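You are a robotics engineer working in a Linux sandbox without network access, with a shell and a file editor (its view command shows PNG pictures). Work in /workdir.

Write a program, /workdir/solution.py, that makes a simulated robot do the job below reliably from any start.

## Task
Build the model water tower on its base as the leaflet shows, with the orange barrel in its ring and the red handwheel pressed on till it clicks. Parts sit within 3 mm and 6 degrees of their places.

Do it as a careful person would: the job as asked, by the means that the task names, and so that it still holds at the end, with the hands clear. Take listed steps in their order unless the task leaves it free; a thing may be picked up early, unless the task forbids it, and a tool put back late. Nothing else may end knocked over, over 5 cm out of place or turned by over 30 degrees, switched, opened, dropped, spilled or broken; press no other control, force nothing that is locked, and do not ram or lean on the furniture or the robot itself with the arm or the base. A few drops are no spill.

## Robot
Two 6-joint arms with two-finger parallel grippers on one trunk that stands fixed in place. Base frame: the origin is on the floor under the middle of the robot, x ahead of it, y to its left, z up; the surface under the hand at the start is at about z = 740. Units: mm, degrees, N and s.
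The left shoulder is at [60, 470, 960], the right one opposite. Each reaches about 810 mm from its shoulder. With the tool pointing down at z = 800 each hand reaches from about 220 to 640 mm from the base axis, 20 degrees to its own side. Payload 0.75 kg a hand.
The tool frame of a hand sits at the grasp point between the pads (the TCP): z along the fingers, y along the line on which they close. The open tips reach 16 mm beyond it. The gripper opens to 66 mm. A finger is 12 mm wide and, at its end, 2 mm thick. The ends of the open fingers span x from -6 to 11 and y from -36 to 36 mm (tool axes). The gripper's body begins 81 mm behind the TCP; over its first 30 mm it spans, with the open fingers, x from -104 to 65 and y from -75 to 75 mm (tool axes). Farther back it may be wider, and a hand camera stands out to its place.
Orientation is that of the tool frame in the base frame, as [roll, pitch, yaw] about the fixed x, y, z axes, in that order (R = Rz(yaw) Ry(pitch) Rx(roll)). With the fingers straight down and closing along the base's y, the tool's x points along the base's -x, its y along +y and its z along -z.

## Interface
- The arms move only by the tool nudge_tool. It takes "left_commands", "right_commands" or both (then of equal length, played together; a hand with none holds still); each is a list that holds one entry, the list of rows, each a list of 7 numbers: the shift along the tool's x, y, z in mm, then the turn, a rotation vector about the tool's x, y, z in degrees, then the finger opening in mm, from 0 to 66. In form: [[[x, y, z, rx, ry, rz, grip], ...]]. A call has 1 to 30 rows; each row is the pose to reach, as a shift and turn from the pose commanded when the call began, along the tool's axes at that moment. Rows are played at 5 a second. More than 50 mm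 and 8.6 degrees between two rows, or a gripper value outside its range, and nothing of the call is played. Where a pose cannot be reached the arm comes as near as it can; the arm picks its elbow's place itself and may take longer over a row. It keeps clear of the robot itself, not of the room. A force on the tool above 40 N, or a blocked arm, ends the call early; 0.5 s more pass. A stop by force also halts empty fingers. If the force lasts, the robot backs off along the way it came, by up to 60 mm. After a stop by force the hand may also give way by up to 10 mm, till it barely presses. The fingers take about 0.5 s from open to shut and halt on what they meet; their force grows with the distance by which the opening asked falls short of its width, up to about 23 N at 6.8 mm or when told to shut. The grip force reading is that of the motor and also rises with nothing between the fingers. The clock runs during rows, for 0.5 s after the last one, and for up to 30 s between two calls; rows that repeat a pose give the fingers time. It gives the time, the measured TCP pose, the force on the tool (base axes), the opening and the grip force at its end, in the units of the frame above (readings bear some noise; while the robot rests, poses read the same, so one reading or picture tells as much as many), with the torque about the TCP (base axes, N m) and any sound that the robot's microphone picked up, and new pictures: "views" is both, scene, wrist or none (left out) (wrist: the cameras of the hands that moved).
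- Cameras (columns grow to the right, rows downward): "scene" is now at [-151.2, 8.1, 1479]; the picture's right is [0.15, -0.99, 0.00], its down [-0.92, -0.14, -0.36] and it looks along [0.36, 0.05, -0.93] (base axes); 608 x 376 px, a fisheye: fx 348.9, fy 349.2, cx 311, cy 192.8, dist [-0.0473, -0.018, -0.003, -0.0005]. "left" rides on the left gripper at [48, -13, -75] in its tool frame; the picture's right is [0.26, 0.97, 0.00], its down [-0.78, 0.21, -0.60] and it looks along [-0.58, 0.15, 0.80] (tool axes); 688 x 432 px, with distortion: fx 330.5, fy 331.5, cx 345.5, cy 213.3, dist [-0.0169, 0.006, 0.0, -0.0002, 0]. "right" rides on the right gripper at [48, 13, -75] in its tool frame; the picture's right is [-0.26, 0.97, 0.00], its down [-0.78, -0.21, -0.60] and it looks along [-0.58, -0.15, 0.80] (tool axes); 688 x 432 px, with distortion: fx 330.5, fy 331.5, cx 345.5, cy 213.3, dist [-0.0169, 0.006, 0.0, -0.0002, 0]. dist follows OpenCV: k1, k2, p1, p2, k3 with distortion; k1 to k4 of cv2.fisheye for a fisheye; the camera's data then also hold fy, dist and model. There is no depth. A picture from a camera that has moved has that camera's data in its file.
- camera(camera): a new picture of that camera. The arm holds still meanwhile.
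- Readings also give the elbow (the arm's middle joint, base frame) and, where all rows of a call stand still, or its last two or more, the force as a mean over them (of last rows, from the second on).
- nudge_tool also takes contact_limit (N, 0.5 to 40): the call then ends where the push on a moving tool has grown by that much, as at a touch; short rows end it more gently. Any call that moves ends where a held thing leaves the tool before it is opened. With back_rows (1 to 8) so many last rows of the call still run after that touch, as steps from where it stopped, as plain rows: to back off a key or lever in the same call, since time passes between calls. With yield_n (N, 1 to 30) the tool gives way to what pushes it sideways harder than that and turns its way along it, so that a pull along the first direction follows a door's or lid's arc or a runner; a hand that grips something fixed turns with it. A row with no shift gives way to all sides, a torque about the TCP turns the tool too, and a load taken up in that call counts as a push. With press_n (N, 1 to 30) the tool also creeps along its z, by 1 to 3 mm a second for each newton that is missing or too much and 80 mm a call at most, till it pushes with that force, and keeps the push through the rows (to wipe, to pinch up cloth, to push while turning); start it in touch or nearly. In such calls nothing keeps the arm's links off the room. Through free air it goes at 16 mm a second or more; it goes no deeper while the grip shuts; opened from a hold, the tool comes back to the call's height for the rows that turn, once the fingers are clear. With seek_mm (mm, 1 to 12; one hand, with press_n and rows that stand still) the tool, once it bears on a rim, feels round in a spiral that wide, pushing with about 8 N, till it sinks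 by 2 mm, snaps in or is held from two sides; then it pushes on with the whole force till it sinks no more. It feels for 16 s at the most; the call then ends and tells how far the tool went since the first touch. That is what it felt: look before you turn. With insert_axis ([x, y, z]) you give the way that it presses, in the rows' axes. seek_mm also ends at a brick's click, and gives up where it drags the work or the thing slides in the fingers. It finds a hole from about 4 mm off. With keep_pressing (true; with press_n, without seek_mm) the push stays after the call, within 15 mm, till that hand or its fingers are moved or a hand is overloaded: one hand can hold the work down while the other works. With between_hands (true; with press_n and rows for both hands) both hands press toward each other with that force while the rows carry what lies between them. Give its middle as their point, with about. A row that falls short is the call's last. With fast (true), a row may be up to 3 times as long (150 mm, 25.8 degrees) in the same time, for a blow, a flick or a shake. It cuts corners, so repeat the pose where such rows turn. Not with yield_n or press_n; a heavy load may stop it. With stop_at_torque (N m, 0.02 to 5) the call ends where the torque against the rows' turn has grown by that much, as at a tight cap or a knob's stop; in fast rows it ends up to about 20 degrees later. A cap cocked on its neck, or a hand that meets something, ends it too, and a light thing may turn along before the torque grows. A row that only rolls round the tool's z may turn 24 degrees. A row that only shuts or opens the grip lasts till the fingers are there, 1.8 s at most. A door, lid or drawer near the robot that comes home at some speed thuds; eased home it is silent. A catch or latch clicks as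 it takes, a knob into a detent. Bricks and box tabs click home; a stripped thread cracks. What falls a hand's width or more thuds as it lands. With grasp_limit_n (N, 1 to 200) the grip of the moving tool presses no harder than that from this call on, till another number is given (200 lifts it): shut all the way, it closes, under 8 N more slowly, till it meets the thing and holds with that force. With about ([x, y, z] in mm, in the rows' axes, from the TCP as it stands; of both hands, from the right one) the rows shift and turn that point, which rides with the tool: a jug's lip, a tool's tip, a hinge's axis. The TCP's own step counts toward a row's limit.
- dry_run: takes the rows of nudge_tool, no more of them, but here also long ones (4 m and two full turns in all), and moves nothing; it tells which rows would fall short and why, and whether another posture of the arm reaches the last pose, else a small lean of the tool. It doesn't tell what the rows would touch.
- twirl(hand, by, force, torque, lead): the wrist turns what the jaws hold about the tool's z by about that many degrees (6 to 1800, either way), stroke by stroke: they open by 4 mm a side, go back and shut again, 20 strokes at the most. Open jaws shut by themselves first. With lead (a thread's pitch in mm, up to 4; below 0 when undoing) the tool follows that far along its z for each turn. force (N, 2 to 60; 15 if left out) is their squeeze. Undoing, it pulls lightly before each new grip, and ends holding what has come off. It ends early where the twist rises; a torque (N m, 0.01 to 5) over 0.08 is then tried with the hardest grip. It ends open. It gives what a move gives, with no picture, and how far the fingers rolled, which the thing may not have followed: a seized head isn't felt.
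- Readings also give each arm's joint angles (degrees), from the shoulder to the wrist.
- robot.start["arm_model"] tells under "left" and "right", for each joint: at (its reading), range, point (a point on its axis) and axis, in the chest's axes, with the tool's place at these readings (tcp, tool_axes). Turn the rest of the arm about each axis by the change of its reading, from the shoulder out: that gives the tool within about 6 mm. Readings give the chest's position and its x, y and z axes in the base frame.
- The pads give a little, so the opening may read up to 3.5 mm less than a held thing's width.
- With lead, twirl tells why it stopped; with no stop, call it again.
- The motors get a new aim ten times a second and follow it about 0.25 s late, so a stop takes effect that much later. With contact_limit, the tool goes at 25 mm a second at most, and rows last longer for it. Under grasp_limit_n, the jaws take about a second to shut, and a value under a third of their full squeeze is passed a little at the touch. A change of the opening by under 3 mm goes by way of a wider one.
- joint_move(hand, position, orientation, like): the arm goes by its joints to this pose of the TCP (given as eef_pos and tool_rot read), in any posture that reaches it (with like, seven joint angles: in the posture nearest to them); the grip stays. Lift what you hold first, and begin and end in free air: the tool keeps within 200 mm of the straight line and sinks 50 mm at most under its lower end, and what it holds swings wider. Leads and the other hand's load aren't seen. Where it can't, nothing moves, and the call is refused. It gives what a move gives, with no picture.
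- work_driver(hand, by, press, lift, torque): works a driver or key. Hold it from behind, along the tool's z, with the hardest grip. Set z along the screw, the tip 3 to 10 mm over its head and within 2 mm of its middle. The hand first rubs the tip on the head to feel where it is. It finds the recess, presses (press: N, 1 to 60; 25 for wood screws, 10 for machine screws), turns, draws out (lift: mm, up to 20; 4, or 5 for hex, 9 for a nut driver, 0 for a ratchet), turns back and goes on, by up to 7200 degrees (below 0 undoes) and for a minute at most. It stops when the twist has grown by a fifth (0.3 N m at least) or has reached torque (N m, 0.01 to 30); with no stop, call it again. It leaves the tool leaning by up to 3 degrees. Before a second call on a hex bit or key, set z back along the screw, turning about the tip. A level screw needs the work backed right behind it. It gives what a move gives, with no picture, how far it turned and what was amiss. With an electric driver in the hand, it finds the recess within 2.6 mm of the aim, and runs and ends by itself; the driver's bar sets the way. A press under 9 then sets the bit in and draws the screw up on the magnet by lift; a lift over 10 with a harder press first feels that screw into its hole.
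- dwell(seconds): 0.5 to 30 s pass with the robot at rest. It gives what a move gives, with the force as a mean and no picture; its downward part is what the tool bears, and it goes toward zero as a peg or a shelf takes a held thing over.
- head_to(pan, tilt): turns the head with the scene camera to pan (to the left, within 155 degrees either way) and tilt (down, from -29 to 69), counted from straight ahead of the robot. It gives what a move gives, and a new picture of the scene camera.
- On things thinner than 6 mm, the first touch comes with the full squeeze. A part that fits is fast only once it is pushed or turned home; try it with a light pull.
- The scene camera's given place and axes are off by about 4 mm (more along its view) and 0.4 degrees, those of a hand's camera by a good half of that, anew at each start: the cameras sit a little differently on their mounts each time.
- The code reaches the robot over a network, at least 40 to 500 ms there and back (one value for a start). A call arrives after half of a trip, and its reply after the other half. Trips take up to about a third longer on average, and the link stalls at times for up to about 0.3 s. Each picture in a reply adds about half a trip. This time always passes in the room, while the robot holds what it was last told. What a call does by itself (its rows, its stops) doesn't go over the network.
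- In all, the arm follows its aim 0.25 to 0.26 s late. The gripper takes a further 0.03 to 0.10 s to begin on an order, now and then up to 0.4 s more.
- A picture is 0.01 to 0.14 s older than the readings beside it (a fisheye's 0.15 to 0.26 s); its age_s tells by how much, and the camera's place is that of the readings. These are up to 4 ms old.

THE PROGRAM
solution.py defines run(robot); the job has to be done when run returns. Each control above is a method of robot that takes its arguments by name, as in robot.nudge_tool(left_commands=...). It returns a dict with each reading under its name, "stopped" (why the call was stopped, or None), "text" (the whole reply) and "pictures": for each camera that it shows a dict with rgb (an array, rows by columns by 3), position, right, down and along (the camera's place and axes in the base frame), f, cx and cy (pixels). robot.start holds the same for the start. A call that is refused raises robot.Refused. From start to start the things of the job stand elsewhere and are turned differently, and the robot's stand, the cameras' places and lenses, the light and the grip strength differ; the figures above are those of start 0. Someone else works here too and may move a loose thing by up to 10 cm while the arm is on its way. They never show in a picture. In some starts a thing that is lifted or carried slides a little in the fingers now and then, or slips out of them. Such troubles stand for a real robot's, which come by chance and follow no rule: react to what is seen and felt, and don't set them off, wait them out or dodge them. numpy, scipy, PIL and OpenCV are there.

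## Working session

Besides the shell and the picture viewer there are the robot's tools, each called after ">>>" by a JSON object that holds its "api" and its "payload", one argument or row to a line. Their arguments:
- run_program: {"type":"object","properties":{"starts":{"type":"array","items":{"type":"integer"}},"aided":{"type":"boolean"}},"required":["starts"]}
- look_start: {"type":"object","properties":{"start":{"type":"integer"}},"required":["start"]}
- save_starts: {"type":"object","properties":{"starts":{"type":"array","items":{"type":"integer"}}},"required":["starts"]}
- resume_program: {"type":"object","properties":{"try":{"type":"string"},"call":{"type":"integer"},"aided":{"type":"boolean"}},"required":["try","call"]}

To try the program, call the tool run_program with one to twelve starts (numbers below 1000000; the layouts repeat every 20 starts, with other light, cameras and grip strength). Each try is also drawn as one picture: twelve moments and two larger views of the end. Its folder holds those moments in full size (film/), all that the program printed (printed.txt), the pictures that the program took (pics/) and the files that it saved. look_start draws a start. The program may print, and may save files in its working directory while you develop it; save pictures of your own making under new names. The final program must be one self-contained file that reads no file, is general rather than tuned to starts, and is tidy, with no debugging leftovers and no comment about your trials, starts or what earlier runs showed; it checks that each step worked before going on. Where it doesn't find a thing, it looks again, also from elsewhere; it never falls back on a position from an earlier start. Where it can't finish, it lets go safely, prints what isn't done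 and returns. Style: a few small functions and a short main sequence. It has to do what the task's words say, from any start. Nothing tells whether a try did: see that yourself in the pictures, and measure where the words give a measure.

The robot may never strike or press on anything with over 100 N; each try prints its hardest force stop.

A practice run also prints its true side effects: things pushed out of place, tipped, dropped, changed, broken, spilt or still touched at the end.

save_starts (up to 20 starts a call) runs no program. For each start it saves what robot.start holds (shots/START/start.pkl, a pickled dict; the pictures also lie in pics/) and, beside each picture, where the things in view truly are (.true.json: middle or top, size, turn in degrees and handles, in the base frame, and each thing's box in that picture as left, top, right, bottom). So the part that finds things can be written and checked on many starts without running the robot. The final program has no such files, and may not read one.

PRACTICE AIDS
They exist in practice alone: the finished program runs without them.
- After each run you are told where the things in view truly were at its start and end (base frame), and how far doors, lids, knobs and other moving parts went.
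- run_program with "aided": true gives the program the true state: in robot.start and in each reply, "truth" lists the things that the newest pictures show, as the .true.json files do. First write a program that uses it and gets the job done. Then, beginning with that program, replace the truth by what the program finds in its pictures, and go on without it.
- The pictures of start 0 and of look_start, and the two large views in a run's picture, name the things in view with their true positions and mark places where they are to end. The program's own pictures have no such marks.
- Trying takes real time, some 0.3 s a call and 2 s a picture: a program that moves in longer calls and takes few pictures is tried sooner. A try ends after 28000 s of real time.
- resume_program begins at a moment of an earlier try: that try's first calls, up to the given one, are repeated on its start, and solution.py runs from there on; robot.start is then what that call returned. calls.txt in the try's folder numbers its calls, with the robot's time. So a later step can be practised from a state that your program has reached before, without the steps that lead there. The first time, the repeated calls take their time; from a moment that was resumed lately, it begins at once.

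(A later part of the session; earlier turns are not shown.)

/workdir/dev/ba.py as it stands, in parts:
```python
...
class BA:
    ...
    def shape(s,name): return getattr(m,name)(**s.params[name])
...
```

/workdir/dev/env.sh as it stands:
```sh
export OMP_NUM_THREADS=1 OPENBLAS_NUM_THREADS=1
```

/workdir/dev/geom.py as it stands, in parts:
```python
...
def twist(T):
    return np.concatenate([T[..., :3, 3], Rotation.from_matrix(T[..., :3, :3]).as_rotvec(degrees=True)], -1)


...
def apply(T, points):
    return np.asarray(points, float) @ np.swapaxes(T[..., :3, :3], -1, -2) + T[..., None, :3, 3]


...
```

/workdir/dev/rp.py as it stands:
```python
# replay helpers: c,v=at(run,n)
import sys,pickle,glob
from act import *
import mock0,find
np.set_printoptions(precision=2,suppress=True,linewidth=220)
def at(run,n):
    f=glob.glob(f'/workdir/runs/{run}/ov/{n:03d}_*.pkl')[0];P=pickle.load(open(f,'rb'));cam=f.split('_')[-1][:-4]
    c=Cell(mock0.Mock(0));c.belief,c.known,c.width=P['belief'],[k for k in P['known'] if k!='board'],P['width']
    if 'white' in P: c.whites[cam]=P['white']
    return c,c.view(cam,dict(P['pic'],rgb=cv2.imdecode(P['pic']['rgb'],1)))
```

```bash
cd /workdir/runs; grep -E "plan |!!|SOUND|seated|CHECKP" 024_start77/log.txt | cut -c1-170 | head -50
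```

```text
 303.4 #94  CHECKPOINT survey 94
 303.4 #94    plan base right lean 30 w21 from [560.9 -35.7 739.2] -178 tilt 0 to seat [435.9   0.3 739.2] -165 0.1s
 383.7 #122  CHECKPOINT base 122
 383.7 #122    plan leg 1 left lean 20 w10 from [592.7 159.5 747.4] -0 tilt 0 to seat [464.2  48.1 754.5] -165 0.1s
 444.4 #159   seated leg 1 True [-0.2  0.2 -0.6 -0.  -0.2  0.5]
 446.2 #160  CHECKPOINT leg 1 160
 446.2 #160    plan leg 2 left lean 30 w10 from [593.2 213.  747.1] -0 tilt 0 to seat [482.3 -22.7 754.5] -165 0.1s
 524.2 #212   seated leg 2 True [-0.1  0.3 -0.4 -0.1 -0.1  0.1]
 526.0 #213  CHECKPOINT leg 2 213
 526.0 #213    plan leg 3 left lean 10 w10 from [592.3 266.2 746.3] -0 tilt 0 to seat [394.   29.  753.7] -165 0.1s
 593.9 #252   seated leg 3 True [-0.3  0.1 -0.2  0.  -0.1  1.5]
 595.7 #253  CHECKPOINT leg 3 253
 595.7 #253    plan leg 4 left lean 20 w10 from [592.2 319.2 745.9] 0 tilt 0 to seat [411.8 -41.1 754. ] -165 0.1s
 654.5 #289   seated leg 4 True [ 0.1 -0.1 -0.7 -0.1 -0.  -0.2]
 656.4 #290  CHECKPOINT leg 4 290
 656.4 #290    plan frame right lean 10 w4 from [ 565.7 -205.9  754.3] -12 tilt 10 to seat [437.5   3.2 806.7] -165 0.1s
 716.1 #327   seated frame True [-0.6 -0.4  0.3  0.1 -0.1 -0.1]
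 717.8 #328  CHECKPOINT frame 328
 717.8 #328    plan platform right lean 20 w49.5 from [ 563.4 -391.1  756.5] -166 tilt 0 to seat [437.8   3.3 857.5] -165 0.2s
 774.1 #362   seated platform True [ 0.2  0.7  0.1 -0.3  0.   0. ]
 775.9 #363  CHECKPOINT platform 363
 775.9 #363    plan ladder left lean 10 w22 from [516.2 198.7 746.2] -90 tilt 0 to seat [422.4  59.6 753.5] -165 0.1s
 893.4 #454      !! Trouble the ladder does not go in
 902.0 #458       !! Trouble the ladder slipped out
 906.4 #461    !! Trouble the ladder does not go in
 924.7 #468    plan ladder left lean 10 w22 from [439.3  29.1 757.8] 17 tilt 19 to seat [421.7  59.6 752.9] -165 0.1s
 952.6 #484      !! Lost the base is not where it should be
1045.5 #515     SOUND None ['heard: thud']
1167.0 #555    !! Trouble there is no way to grip the ladder
1318.5 #593    !! Trouble there is no way to grip the ladder
1384.0 #610    !! Trouble there is no way to grip the ladder
1414.3 #617    !! Trouble there is no way to grip the ladder
1442.9 #624    !! Trouble there is no way to grip the ladder
1597.3 #662    !! Trouble there is no way to grip the ladder
1781.9 #709    !! Trouble there is no way to grip the ladder
1809.9 #716    !! Trouble there is no way to grip the ladder
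1827.4 #720      !! SystemError call cap
```

```bash
cd /workdir/runs; awk '$1>=776 && $1<=956' 024_start77/log.txt | grep -vE "travel|relax|restart" | cut -c1-150 | sed -n '14,140p' | awk 'NR<62 || NR>92'
```

```text
 791.8 #376      see 376_left rack True m0.60 n450 d[ 0.2 -0.4 -0.5 -0.1  0.1 -0. ] sd[0.8 0.8 0.3 0.1 0.1 0.5] 
 791.8 #376    insert left ladder
 791.8 #376     carry left ladder
 801.2 #378     watch left ladder 108.9
 806.9 #379     pass_gate left ladder [108.9 platform] 19
 806.9 #381      see 380_right platform True m0.50 n450 d[ 0.7 -0.1  0.  -0.1  0.2  0.1] sd[0.9 1.  0.6 0.7 0.7 0.9] 
 806.9 #381      see 381_left platform True m0.51 n450 d[-1.3 -0.2  0.4  0.1  0.2 -0.2] sd[0.7 0.7 0.5 0.2 0.2 0.3] 
 806.9 #381      see 380_right ladder True m0.62 n450 d[ 0.2 -0.5 -0.6  0.  -0.  -0.6] sd[2.  4.1 0.9 1.8 0.9 1. ] 
 806.9 #381      see 381_left ladder True m0.64 n450 d[-0.3  0.3 -0.3  0.1  0.1  0.1] sd[1.  0.4 0.4 0.2 0.4 0.3] 
 809.4 #382      slide left by [  1.7  -0.1 -12.3] miss [-1.3 -0.1  1.1] [ 0.   0.  -0.1] F[ 1.  -1.5  1.2] w20.7
 810.4 #383      slide left by [ 1.3  0.1 -1.1] miss [ 0.3 -0.8 -0.2] [-0.2 -0.2 -0. ] F[ 0.  -1.4  1.7] w20.7
 811.3 #384      slide left by [-0.3  0.8  0.2] miss [ 0.3 -0.3 -0.3] [ 0. -0. -0.] F[-3.8  4.3 -1.3] w20.7
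 811.3 #386      see 385_right platform True m0.52 n450 d[-0.1 -0.1 -0.   0.  -0.  -0. ] sd[0.3 0.3 0.3 0.1 0.1 0.2] 
 811.3 #386      see 386_left platform True m0.49 n450 d[ 0.2 -0.4  0.3  0.1 -0.   0.1] sd[0.3 0.3 0.3 0.2 0.1 0.1] 
 811.3 #386      see 385_right ladder True m0.63 n450 d[ 0.4 -0.5 -0.   0.  -0.1 -0.2] sd[2.  4.1 0.8 1.8 0.9 0.9] 
 811.3 #386      see 386_left ladder True m0.63 n450 d[-0.3  0.4  0.  -0.1  0.1  0. ] sd[1.2 0.4 0.3 0.2 0.5 0.3] 
 813.2 #387      slide left by [-0.3  0.3 -2.1] miss [-0.3  1.1  0.1] [0.3 0.2 0. ] F[ 6.6 -6.   2.2] w20.7
 814.2 #388      slide left by [ 0.3 -1.1 -0.1] miss [-0.2  0.7 -0.9] [0.2 0.2 0.1] F[ 4.  -4.7  1.4] w20.7
 815.3 #389      slide left by [ 0.2 -0.7  0.9] miss [-0.1 -1.1  1.2] [-0.3 -0.2 -0.2] F[ 3.  -3.6  0.4] w20.7
 816.2 #390      slide left by [ 0.1  1.1 -1.2] miss [ 0.9 -0.2  1.5] [-0.3 -0.2  0.1] F[-1.2 -0.2 -0.4] w20.7
 816.2 #390      sink left ladder 102.9
 818.0 #391       slide left by [ -0.9   0.2 -13. ] miss [ 0.1  1.4 -1.3] [0.1 0.1 0.3] F[ 6.7 -7.3  2.4] w20.7
 818.0 #391      sink left ladder 19
 819.9 #392       slide left by [ -0.1  -1.4 -16. ] miss [ 0.5  1.3 -0.2] [-0.  -0.   0.2] F[ 5.5 -5.7  2.5] w20.7
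 821.8 #393       slide left by [ -0.5  -1.3 -16. ] miss [-0.1  1.8  0.2] [ 0.1 -0.   0.2] F[ 5.  -6.9  1.9] w20.7
 823.7 #394       slide left by [  0.1  -1.8 -16. ] miss [-0.1  1.6  1.2] [ 0.  -0.2  0.2] F[ 0.8 -1.4  2.4] w20.7
 825.4 #395       slide left by [  0.1  -1.6 -16. ] miss [0.1 1.7 1. ] [ 0.  -0.2  0.1] F[ 0.4 -1.3  1.7] w20.7
 827.4 #396       slide left by [ -0.1  -1.7 -16. ] miss [0.1 2.  0.9] [ 0.  -0.3  0.2] F[ 0.8 -0.3  1.8] w20.7
 828.5 #397       slide left by [-0.1 -2.  -5.7] miss [0.1 2.  1.2] [ 0.1 -0.3  0.1] F[ 1.1 -0.6  1.9] w20.7
 828.5 #397     watch left ladder 10
 830.1 #398     pass_gate left ladder [10 base] 2
 830.1 #400      see 399_right base True m0.58 n450 d[-0.5 -0.4 -0.  -0.  -0.1  0.1] sd[0.6 0.6 0.4 0.2 0.1 0.4] 
 830.1 #400      see 400_left base True m0.65 n435 d[ 0.7  0.8 -0.   0.1 -0.   0.1] sd[0.6 0.5 0.4 0.1 0.1 0.2] 
 830.1 #400      see 399_right ladder True m0.45 n331 d[-1.8  1.2  1.9  0.4  0.7 -0.3] sd[2.  4.1 0.8 1.8 0.9 0.9] 
 830.1 #400      see 400_left ladder True m0.60 n450 d[ 1.6  0.4 -0.4  0.4 -0.6  0.3] sd[1.3 0.5 0.4 0.2 0.6 0.4] 
 832.2 #401      slide left by [-1.2 -2.6 -3.1] miss [-0.5  1.1 -0.6] [ 0.   0.2 -0.2] F[-5.   4.7 -0.6] w20.7
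 833.1 #402      slide left by [ 0.5 -1.1  0.6] miss [-1.  -0.1 -0. ] [ 0.3 -0.  -0.2] F[-3.6  4.4  0.1] w20.7
 833.1 #404      see 403_right base True m0.59 n450 d[-0.  -0.2 -0.4 -0.  -0.1  0. ] sd[0.3 0.3 0.3 0.1 0.1 0.1] 
 833.1 #404      see 404_left base True m0.63 n450 d[ 0.6 -0.6 -0.1 -0.  -0.   0. ] sd[0.3 0.3 0.3 0.1 0.1 0.1] 
 833.1 #404      see 403_right ladder True m0.46 n355 d[ 0.3 -0.   0.4 -0.  -0.1 -0.5] sd[2.  4.1 0.8 1.8 0.9 0.9] 
 833.1 #404      see 404_left ladder True m0.61 n450 d[-0.2 -0.  -0.5  0.1  0.1  0.2] sd[0.9 0.4 0.4 0.2 0.4 0.4] 
 835.1 #405      slide left by [ 0.6  0.2 -2.7] miss [ 0.1 -0.5 -0.2] [-0.1 -0.2  0.1] F[ 1.1 -0.7  1.2] w20.7
 836.2 #406      slide left by [-0.1  0.5  0.2] miss [ 0.1  0.  -0.6] [-0.  -0.1  0.2] F[-2.3  1.7 -0.3] w20.7
 836.2 #406      sink left ladder 4
 837.8 #407       slide left by [ -0.1  -0.  -10.9] miss [0.3 0.6 2.8] [-0.2 -0.2  0.3] F[ 0.5 -0.1  4.5] w20.7
 838.7 #408       slide left by [-0.3 -0.6 -2.8] miss [0.3 0.5 2.8] [-0.2 -0.2  0.3] F[ 0.6 -1.6  7.3] w20.7
 840.6 #409       slide left by [-0.3 -0.5 -5.8] miss [ 0.7 -0.9  5.8] [-0.6 -0.4  0.2] F[ 0.  -0.2  7.7] w20.7
 842.5 #410       slide left by [-0.7  0.9 -8.8] miss [ 1.1 -2.2  8.8] [-1.  -0.7  0.2] F[ 1.4 -0.7 11.1] w20.7
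 844.4 #411       slide left by [ -1.1   2.2 -11.8] miss [ 1.9 -3.7 11.8] [-1.3 -0.8  0.1] F[ 1.7 -3.1 13.9] w20.7
 846.8 #413      slide left by [-1.9  3.8 13.3] miss [-0.5  0.2  0.4] [ 0.1  0.3 -0.2] F[-0.3 -0.2 -3.4] w20.7
 846.8 #415      see 414_right base True m0.60 n450 d[-0.2 -0.4 -0.2  0.  -0.1 -0.1] sd[0.8 0.8 0.4 0.1 0.1 0.5] 
 846.8 #415      see 415_left base True m0.65 n444 d[ 0.4  0.3 -0.1  0.  -0.   0.1] sd[0.6 0.5 0.3 0.1 0.1 0.2] 
 846.8 #415      see 414_right ladder True m0.46 n420 d[ 0.6 -2.7  1.2 -1.3 -0.2 -0.5] sd[2.  4.1 0.8 1.8 0.9 0.9] 
 846.8 #415      see 415_left ladder True m0.59 n450 d[ 0.4  0.2 -0.6  0.2 -0.2  0.3] sd[0.9 0.4 0.4 0.2 0.4 0.4] 
 848.7 #416      slide left by [ 0.3 -0.  -3.4] miss [-0.7  0.6 -0.5] [ 0.3  0.3 -0.2] F[ 5.3 -6.3  1.2] w20.7
 849.7 #417      slide left by [ 0.7 -0.6  0.5] miss [-0.   0.4 -0.1] [-0.  -0.1  0.1] F[ 6.3 -5.3  0.1] w20.7
 849.7 #419      see 418_right base True m0.59 n450 d[-0.1  0.2 -0.2  0.  -0.1 -0. ] sd[0.3 0.3 0.3 0.1 0.1 0.1] 
 849.7 #419      see 419_left base True m0.64 n438 d[-0.   0.3  0.1  0.   0.   0. ] sd[0.3 0.3 0.3 0.1 0.1 0.1] 
 849.7 #419      see 418_right ladder True m0.45 n324 d[-0.3  0.1  0.3 -0.2  0.1 -0.2] sd[2.  4.1 0.8 1.8 0.9 0.9] 
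 849.7 #419      see 419_left ladder True m0.60 n450 d[ 0.3  0.  -0.6  0.2 -0.1  0.3] sd[0.9 0.4 0.3 0.2 0.4 0.4] 
 851.8 #420      slide left by [-0.  -0.4 -2.3] miss [-0.4 -0.2  1.3] [-0.2 -0.2 -0.3] F[-1.4  2.3  1.1] w20.7
 880.2 #446      see 446_left base True m0.66 n379 d[-0.3  0.1  0.1  0.   0.1 -0. ] sd[0.3 0.3 0.3 0.1 0.1 0.1] 
 880.2 #446      see 445_right ladder True m0.46 n292 d[ 0.2  0.3  0.4  0.  -0.1 -0.4] sd[2.  4.1 0.8 1.8 0.9 0.9] 
 880.2 #446      see 446_left ladder True m0.58 n450 d[-0.2 -0.2 -0.5 -0.   0.1  0.5] sd[1.1 0.4 0.3 0.2 0.5 0.5] 
 882.3 #447      slide left by [-0.1  0.5 -2.8] miss [-0.1  0.4  0.8] [-0.2 -0.   0.2] F[-2.4  1.2  1.1] w20.7
 882.3 #447      sink left ladder 4
 884.0 #448       slide left by [  0.1  -0.4 -12.3] miss [ 0.1 -0.1  3.6] [-0.2 -0.2  0.3] F[0.1 0.  5.2] w20.7
 884.9 #449       slide left by [-0.1  0.1 -3.6] miss [ 0.2 -0.4  3.5] [-0.3 -0.2  0. ] F[-1.7  1.   5.3] w20.7
 887.0 #450       slide left by [-0.2  0.4 -6.5] miss [ 0.7 -1.3  6.3] [-0.4 -0.3 -0.1] F[ 1.9 -1.8 10.8] w20.7
 888.9 #451       slide left by [-0.7  1.3 -9.3] miss [ 1.1 -2.6  9.1] [-1.  -0.6 -0.1] F[0.2 1.1 9. ] w20.7
 890.8 #452       slide left by [ -1.1   2.6 -12.1] miss [ 1.9 -4.1 12.2] [-1.2 -0.8 -0. ] F[ 0.8 -2.2 13.5] w20.7
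 893.4 #454      slide left by [-1.4  3.2 12.7] miss [-0.2  0.1 -0.7] [ 0.  -0.1 -0.1] F[ 1.2  0.  -2.3] w20.7
 893.4 #454      !! Trouble the ladder does not go in
 893.4 #454    put_down left ladder
 893.4 #454     carry left ladder
 902.0 #458       !! Trouble the ladder slipped out
 902.0 #458    let_go left
 904.3 #460     grip left 10 -> 10.0
 906.4 #461     slide left by [-5.9  6.7 49.2] miss [-0.5 -0.2 -2.6] [ 0.2  0.3 -0. ] F[ 0.2  0.5 -2.7] w10.0
 906.4 #461    !! Trouble the ladder does not go in
 906.4 #461   find ladder
 906.4 #461    confirm ladder
 910.5 #463     grip left 66 -> 66.0
 910.5 #464     sight 464_left ladder 0.42[0.57, 0.73, 1.0]@[439, 29, 759] 0.16[0.37, 0.42, 1.0]@[451, 28, 763] 0.15[0.25, 0.59, 1.0]@[440, 39, 750] 2
 916.2 #466     sight 466_left ladder 0.40[0.54, 0.74, 1.0]@[440, 29, 755] 0.23[0.36, 0.65, 0.97]@[445, 69, 791] 0.22[0.37, 0.59, 1.0]@[415, -55, 751]
 916.2 #466     see 466_left ladder True m0.50 n450 d[ 0.5 -0.3 -0.9  0.1  0.1 -3.2] sd[0.6 0.7 1.3 0.3 0.2 1.1] 
 916.2 #466     -> True
 916.2 #466    -> True
 924.7 #468   position_base
 924.7 #468   transfer ladder
 924.7 #468    plan ladder left lean 10 w22 from [439.3  29.1 757.8] 17 tilt 19 to seat [421.7  59.6 752.9] -165 0.1s
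 924.7 #468    pick left ladder [ 22 0] 40
 929.3 #470     see 470_left ladder True m0.49 n155 d[ 1.4 -1.8 -2.5 -0.5 -0.6 -1.2] sd[2.6 2.7 2.1 1.8 1.8 1.9] 
 931.3 #471     grip left 38 -> 38.1
 932.6 #472     slide left by [  4.5  -8.3 -19. ] miss [-0.8  0.6 -0. ] [ 0.  -0.1  0.2] F[-3.3  2.5  0.6] w38.1
 932.6 #473     see 473_left ladder True m0.47 n157 d[ 0.4  0.3  0.2  0.1 -0.1  0.4] sd[1.  1.1 0.9 0.5 0.4 0.4] 
```

```bash
cd /workdir/dev; . ./env.sh; python ov.py 024_start77 2 640 414f 415f 414l 415l
```

```text
(no output)
```

View /workdir/dev/v/a.png

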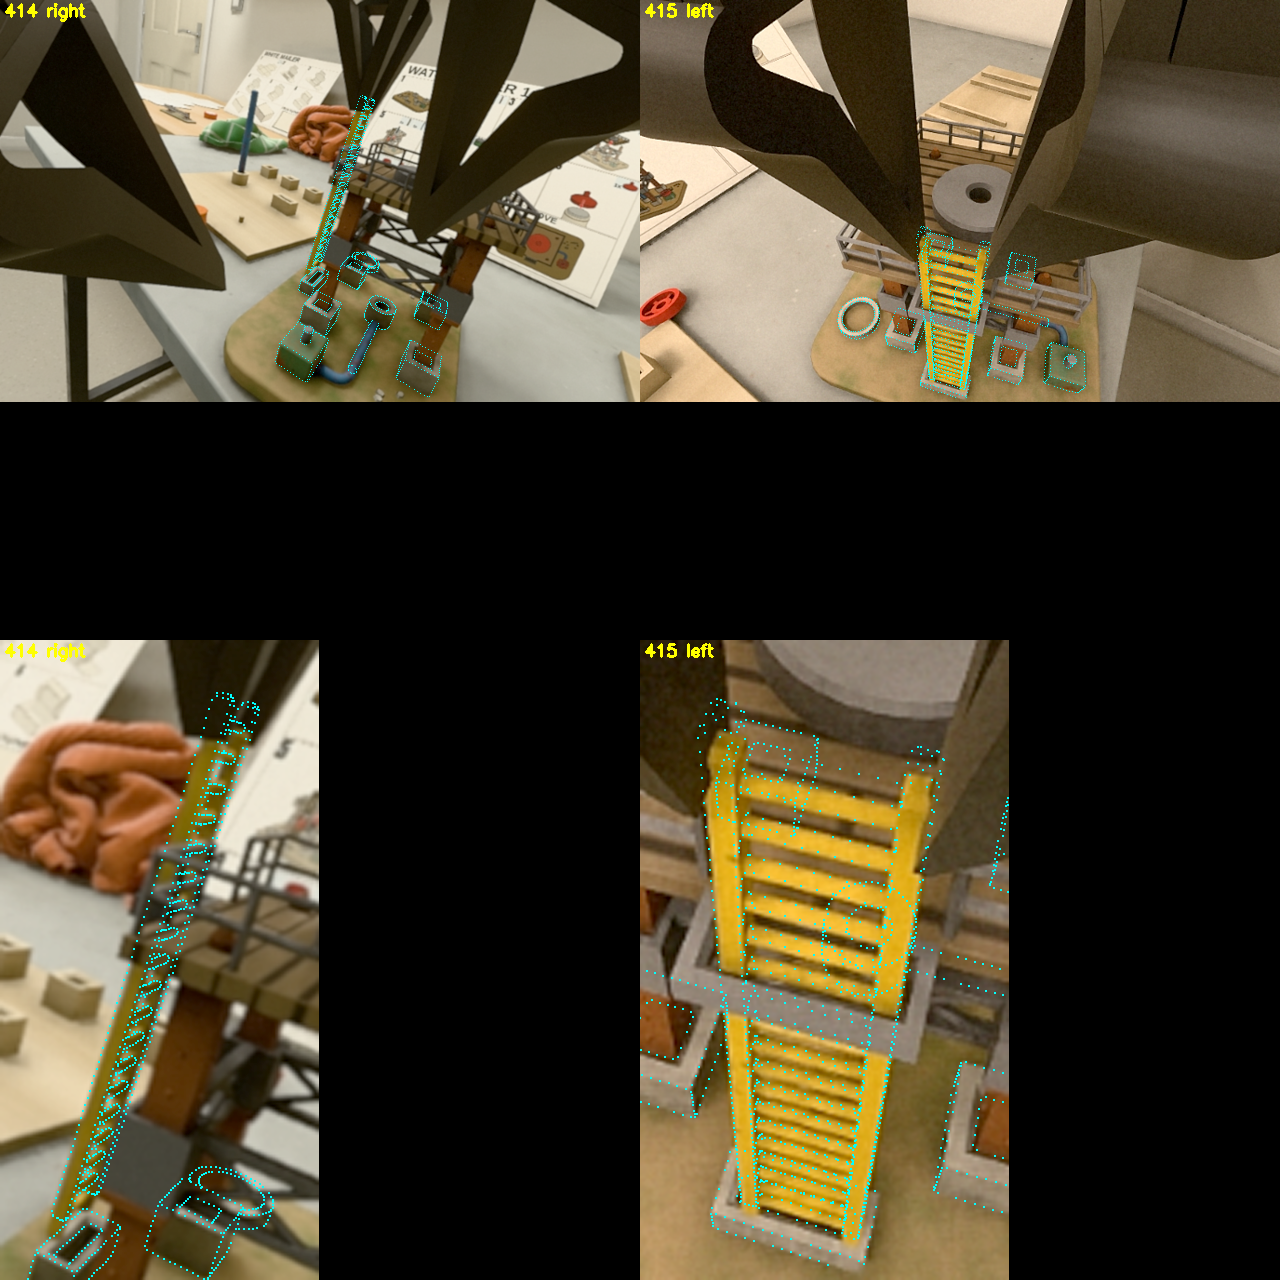

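```bash
cd /workdir/dev; . ./env.sh; awk '$1>=775.9 && $1<=792' ../runs/024_start77/log.txt | grep -E "see|slide|grip" | cut -c1-150; python ov.py 024_start77 4 520 365l 368l 370l 376l 2>&1 | tail -1
```

```text
 778.9 #365     see 365_left ladder True m0.65 n450 d[-0.8 -0.7  0.9 -3.8  0.2 -0.4] sd[2.8 2.8 2.  2.7 2.7 2.7] 
 781.1 #366     grip left 38 -> 38.1
 782.5 #367     slide left by [ 14.4   0.  -18. ] miss [-0.1 -0.1  1.2] [ 0.1 -0.4 -0. ] F[-5.9  3.9 -1.3] w38.1
 782.5 #368     see 368_left ladder True m0.62 n450 d[ 0.   0.4  0.1 -0.   0.  -0. ] sd[0.4 0.5 0.8 0.2 0.1 0.8] 
 784.3 #369     slide left by [  2.2   0.1 -18. ] miss [-0.   0.1  1.8] [-0.  0.  0.] F[-0.7 -0.2  2.8] w38.1
 784.3 #370     see 370_left ladder True m0.64 n450 d[ 0.6  0.1 -0.1  0.1  0.   0.1] sd[0.3 0.3 0.5 0.2 0.1 0.5] 
 786.0 #371     slide left by [  1.6  -0.5 -16.8] miss [0.5 0.9 0.8] [ 0.   0.1 -0.1] F[0.6 0.1 2.4] w38.1
 787.5 #372     grip left 0 -> 20.7
 787.5 #373      see 373_left rack True m0.70 n450 d[ 0.3  0.8  0.2  0.1 -0.1 -0.1] sd[0.6 0.6 0.4 0.1 0.1 0.2] 
 789.5 #374      slide left by [-10.1   0.    0.4] miss [-0.1 -0.8 -0.3] [ 0.  -0.2  0.1] F[ 7.1 -3.8  0.5] w20.7
 791.8 #375      slide left by [ 0.1  0.8 40.3] miss [-1.1 -1.5 -2.9] [-0.1 -0.  -0.2] F[-0.3 -1.  -3.4] w20.7
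 791.8 #376      see 376_left ladder True m0.62 n450 d[ 0.2  1.3 -0.1  0.5 -0.1  0.2] sd[2.8 5.9 1.  2.5 1.2 1.2] 
 791.8 #376      see 376_left rack True m0.60 n450 d[ 0.2 -0.4 -0.5 -0.1  0.1 -0. ] sd[0.8 0.8 0.3 0.1 0.1 0.5] 
```

View /workdir/dev/v/a.png

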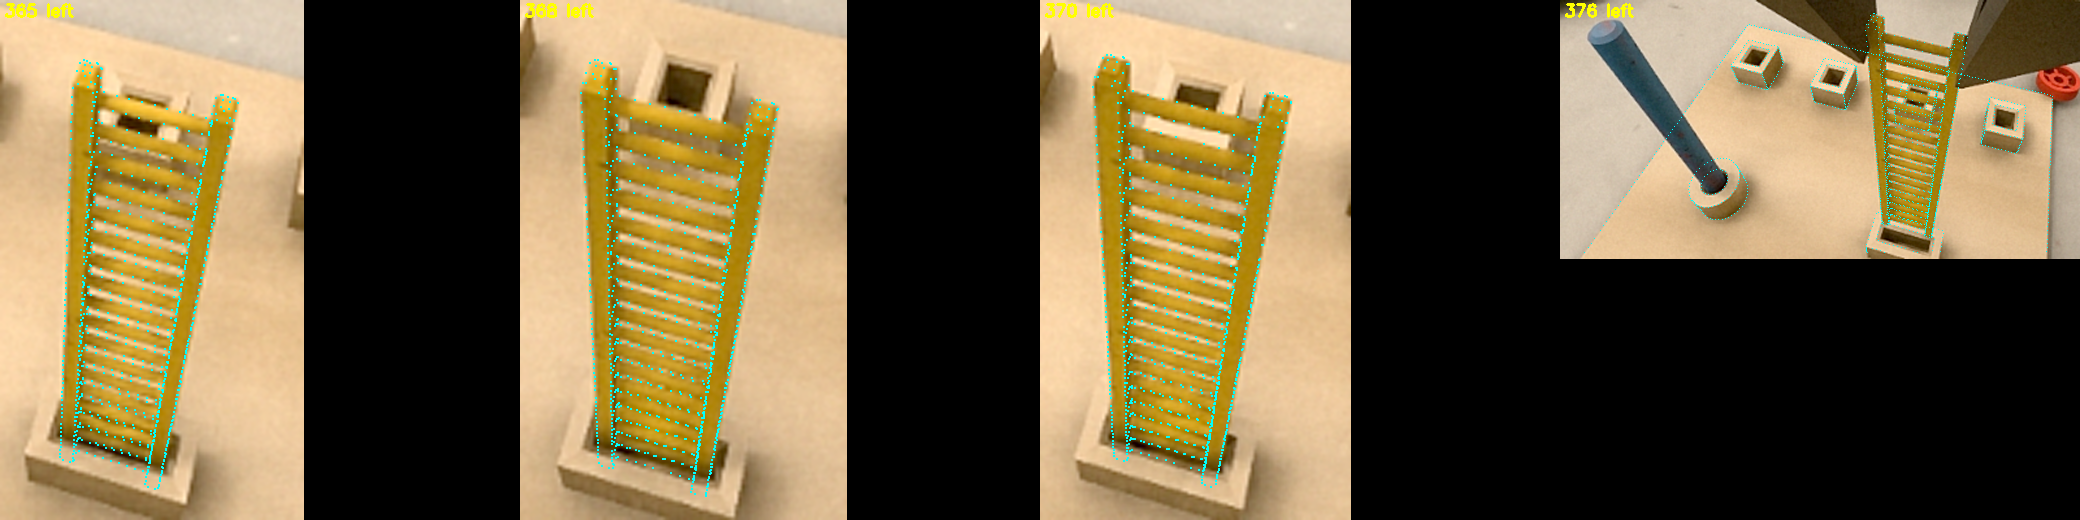

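```bash
cd /workdir/dev; . ./env.sh; python ov.py 024_start77 5 560 381l 386l 400l 404l 380l 2>&1 | tail -1; python - <<'E'
import cv2
im=cv2.imread('v/a.png');w=im.shape[1]//5
cv2.imwrite('v/a.png',cv2.hconcat([im[:,i*w:i*w+330] for i in range(5)]))
E
```

```text
(no output)
```

View /workdir/dev/v/a.png

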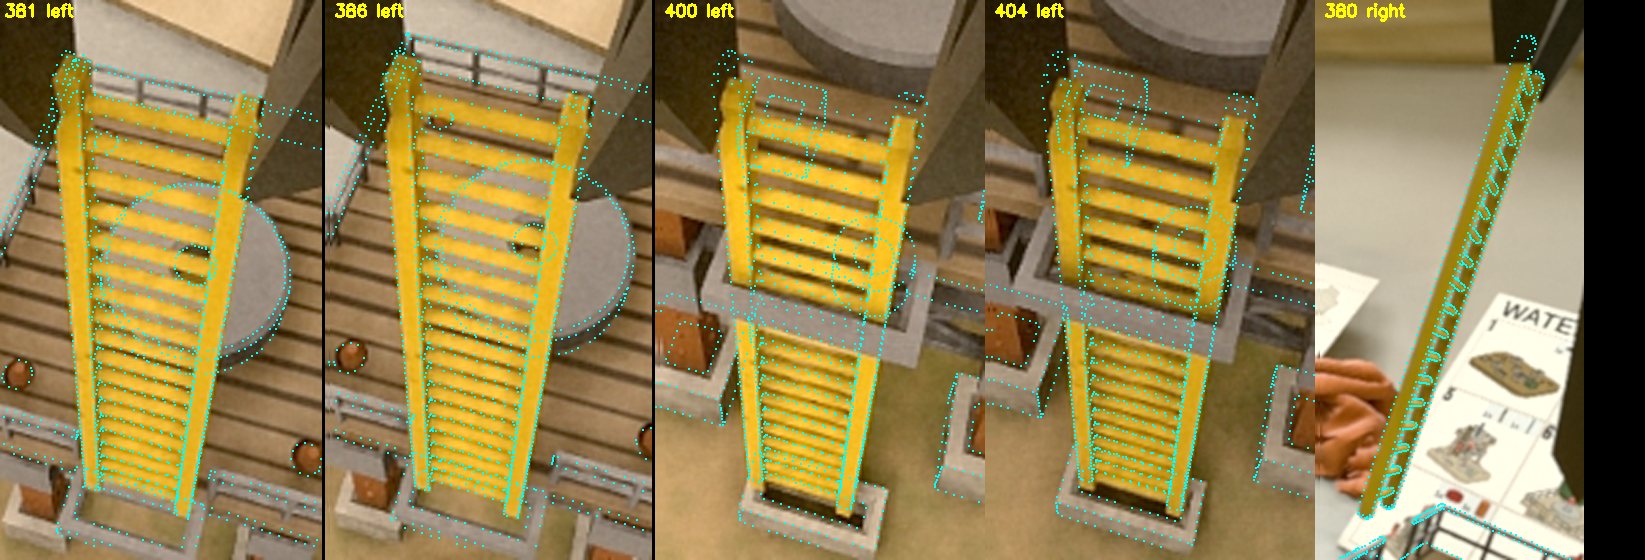

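```bash
cd /workdir/dev; . ./env.sh; python - <<'E'
from rp import *
ims=[]
for n in(376,386,400,446):
    c,v=at('024_start77',n);im=v.rgb[::-1,::-1,::-1][230:432,280:400];im=np.clip(255*(im/255.)**.7,0,255).astype(np.uint8)
    im=cv2.resize(im,None,fx=3.2,fy=3.2,interpolation=cv2.INTER_CUBIC)
    for y in range(0,640,80): im[y,::6]=(255,0,0)
    ims.append(im);print(n,twist(c.belief.value['ladder']),apply(c.belief.value['ladder'],[(0,0,135.7)]))
cv2.imwrite('v/a.png',np.hstack(ims))
E
```

```text
376 [  24.34    0.    141.15  122.1  -122.1   -10.58] [[0.99 0.   7.47]]
386 [  23.43   -0.08  142.17  122.75 -122.14  -10.02] [[ 1.48 -0.03  8.25]]
400 [  23.6    -0.1   142.02  122.96 -121.95  -10.01] [[ 1.68 -0.07  8.1 ]]
446 [  28.66   -2.67  139.12  122.94 -120.57  -13.66] [[1.46 0.03 6.2 ]]
```

View /workdir/dev/v/a.png

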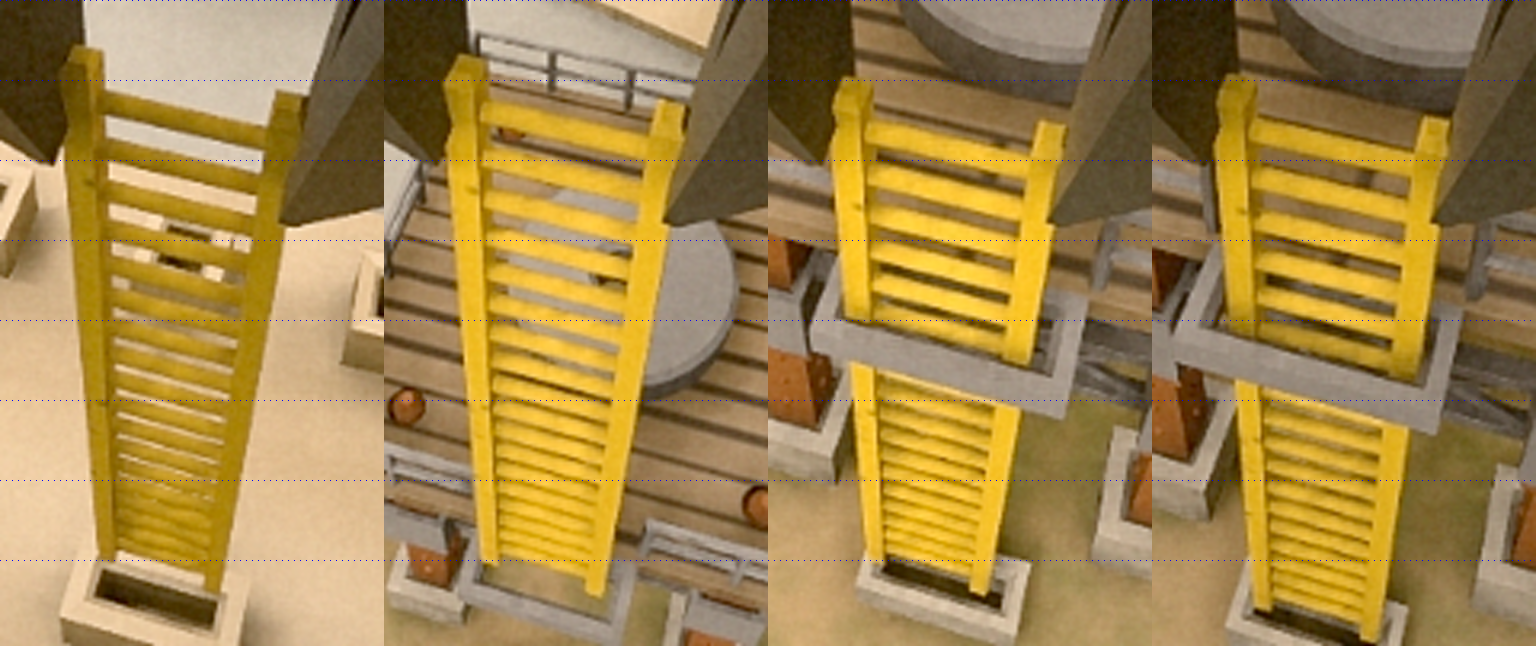

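```bash
cd /workdir; wc -l dev/{geom,arm,belief,kit,vis,cell,find,plan,act}.py
```

```text
  204 dev/geom.py
  124 dev/arm.py
  102 dev/belief.py
  156 dev/kit.py
  275 dev/vis.py
  348 dev/cell.py
  212 dev/find.py
  148 dev/plan.py
  328 dev/act.py
 1897 total
```

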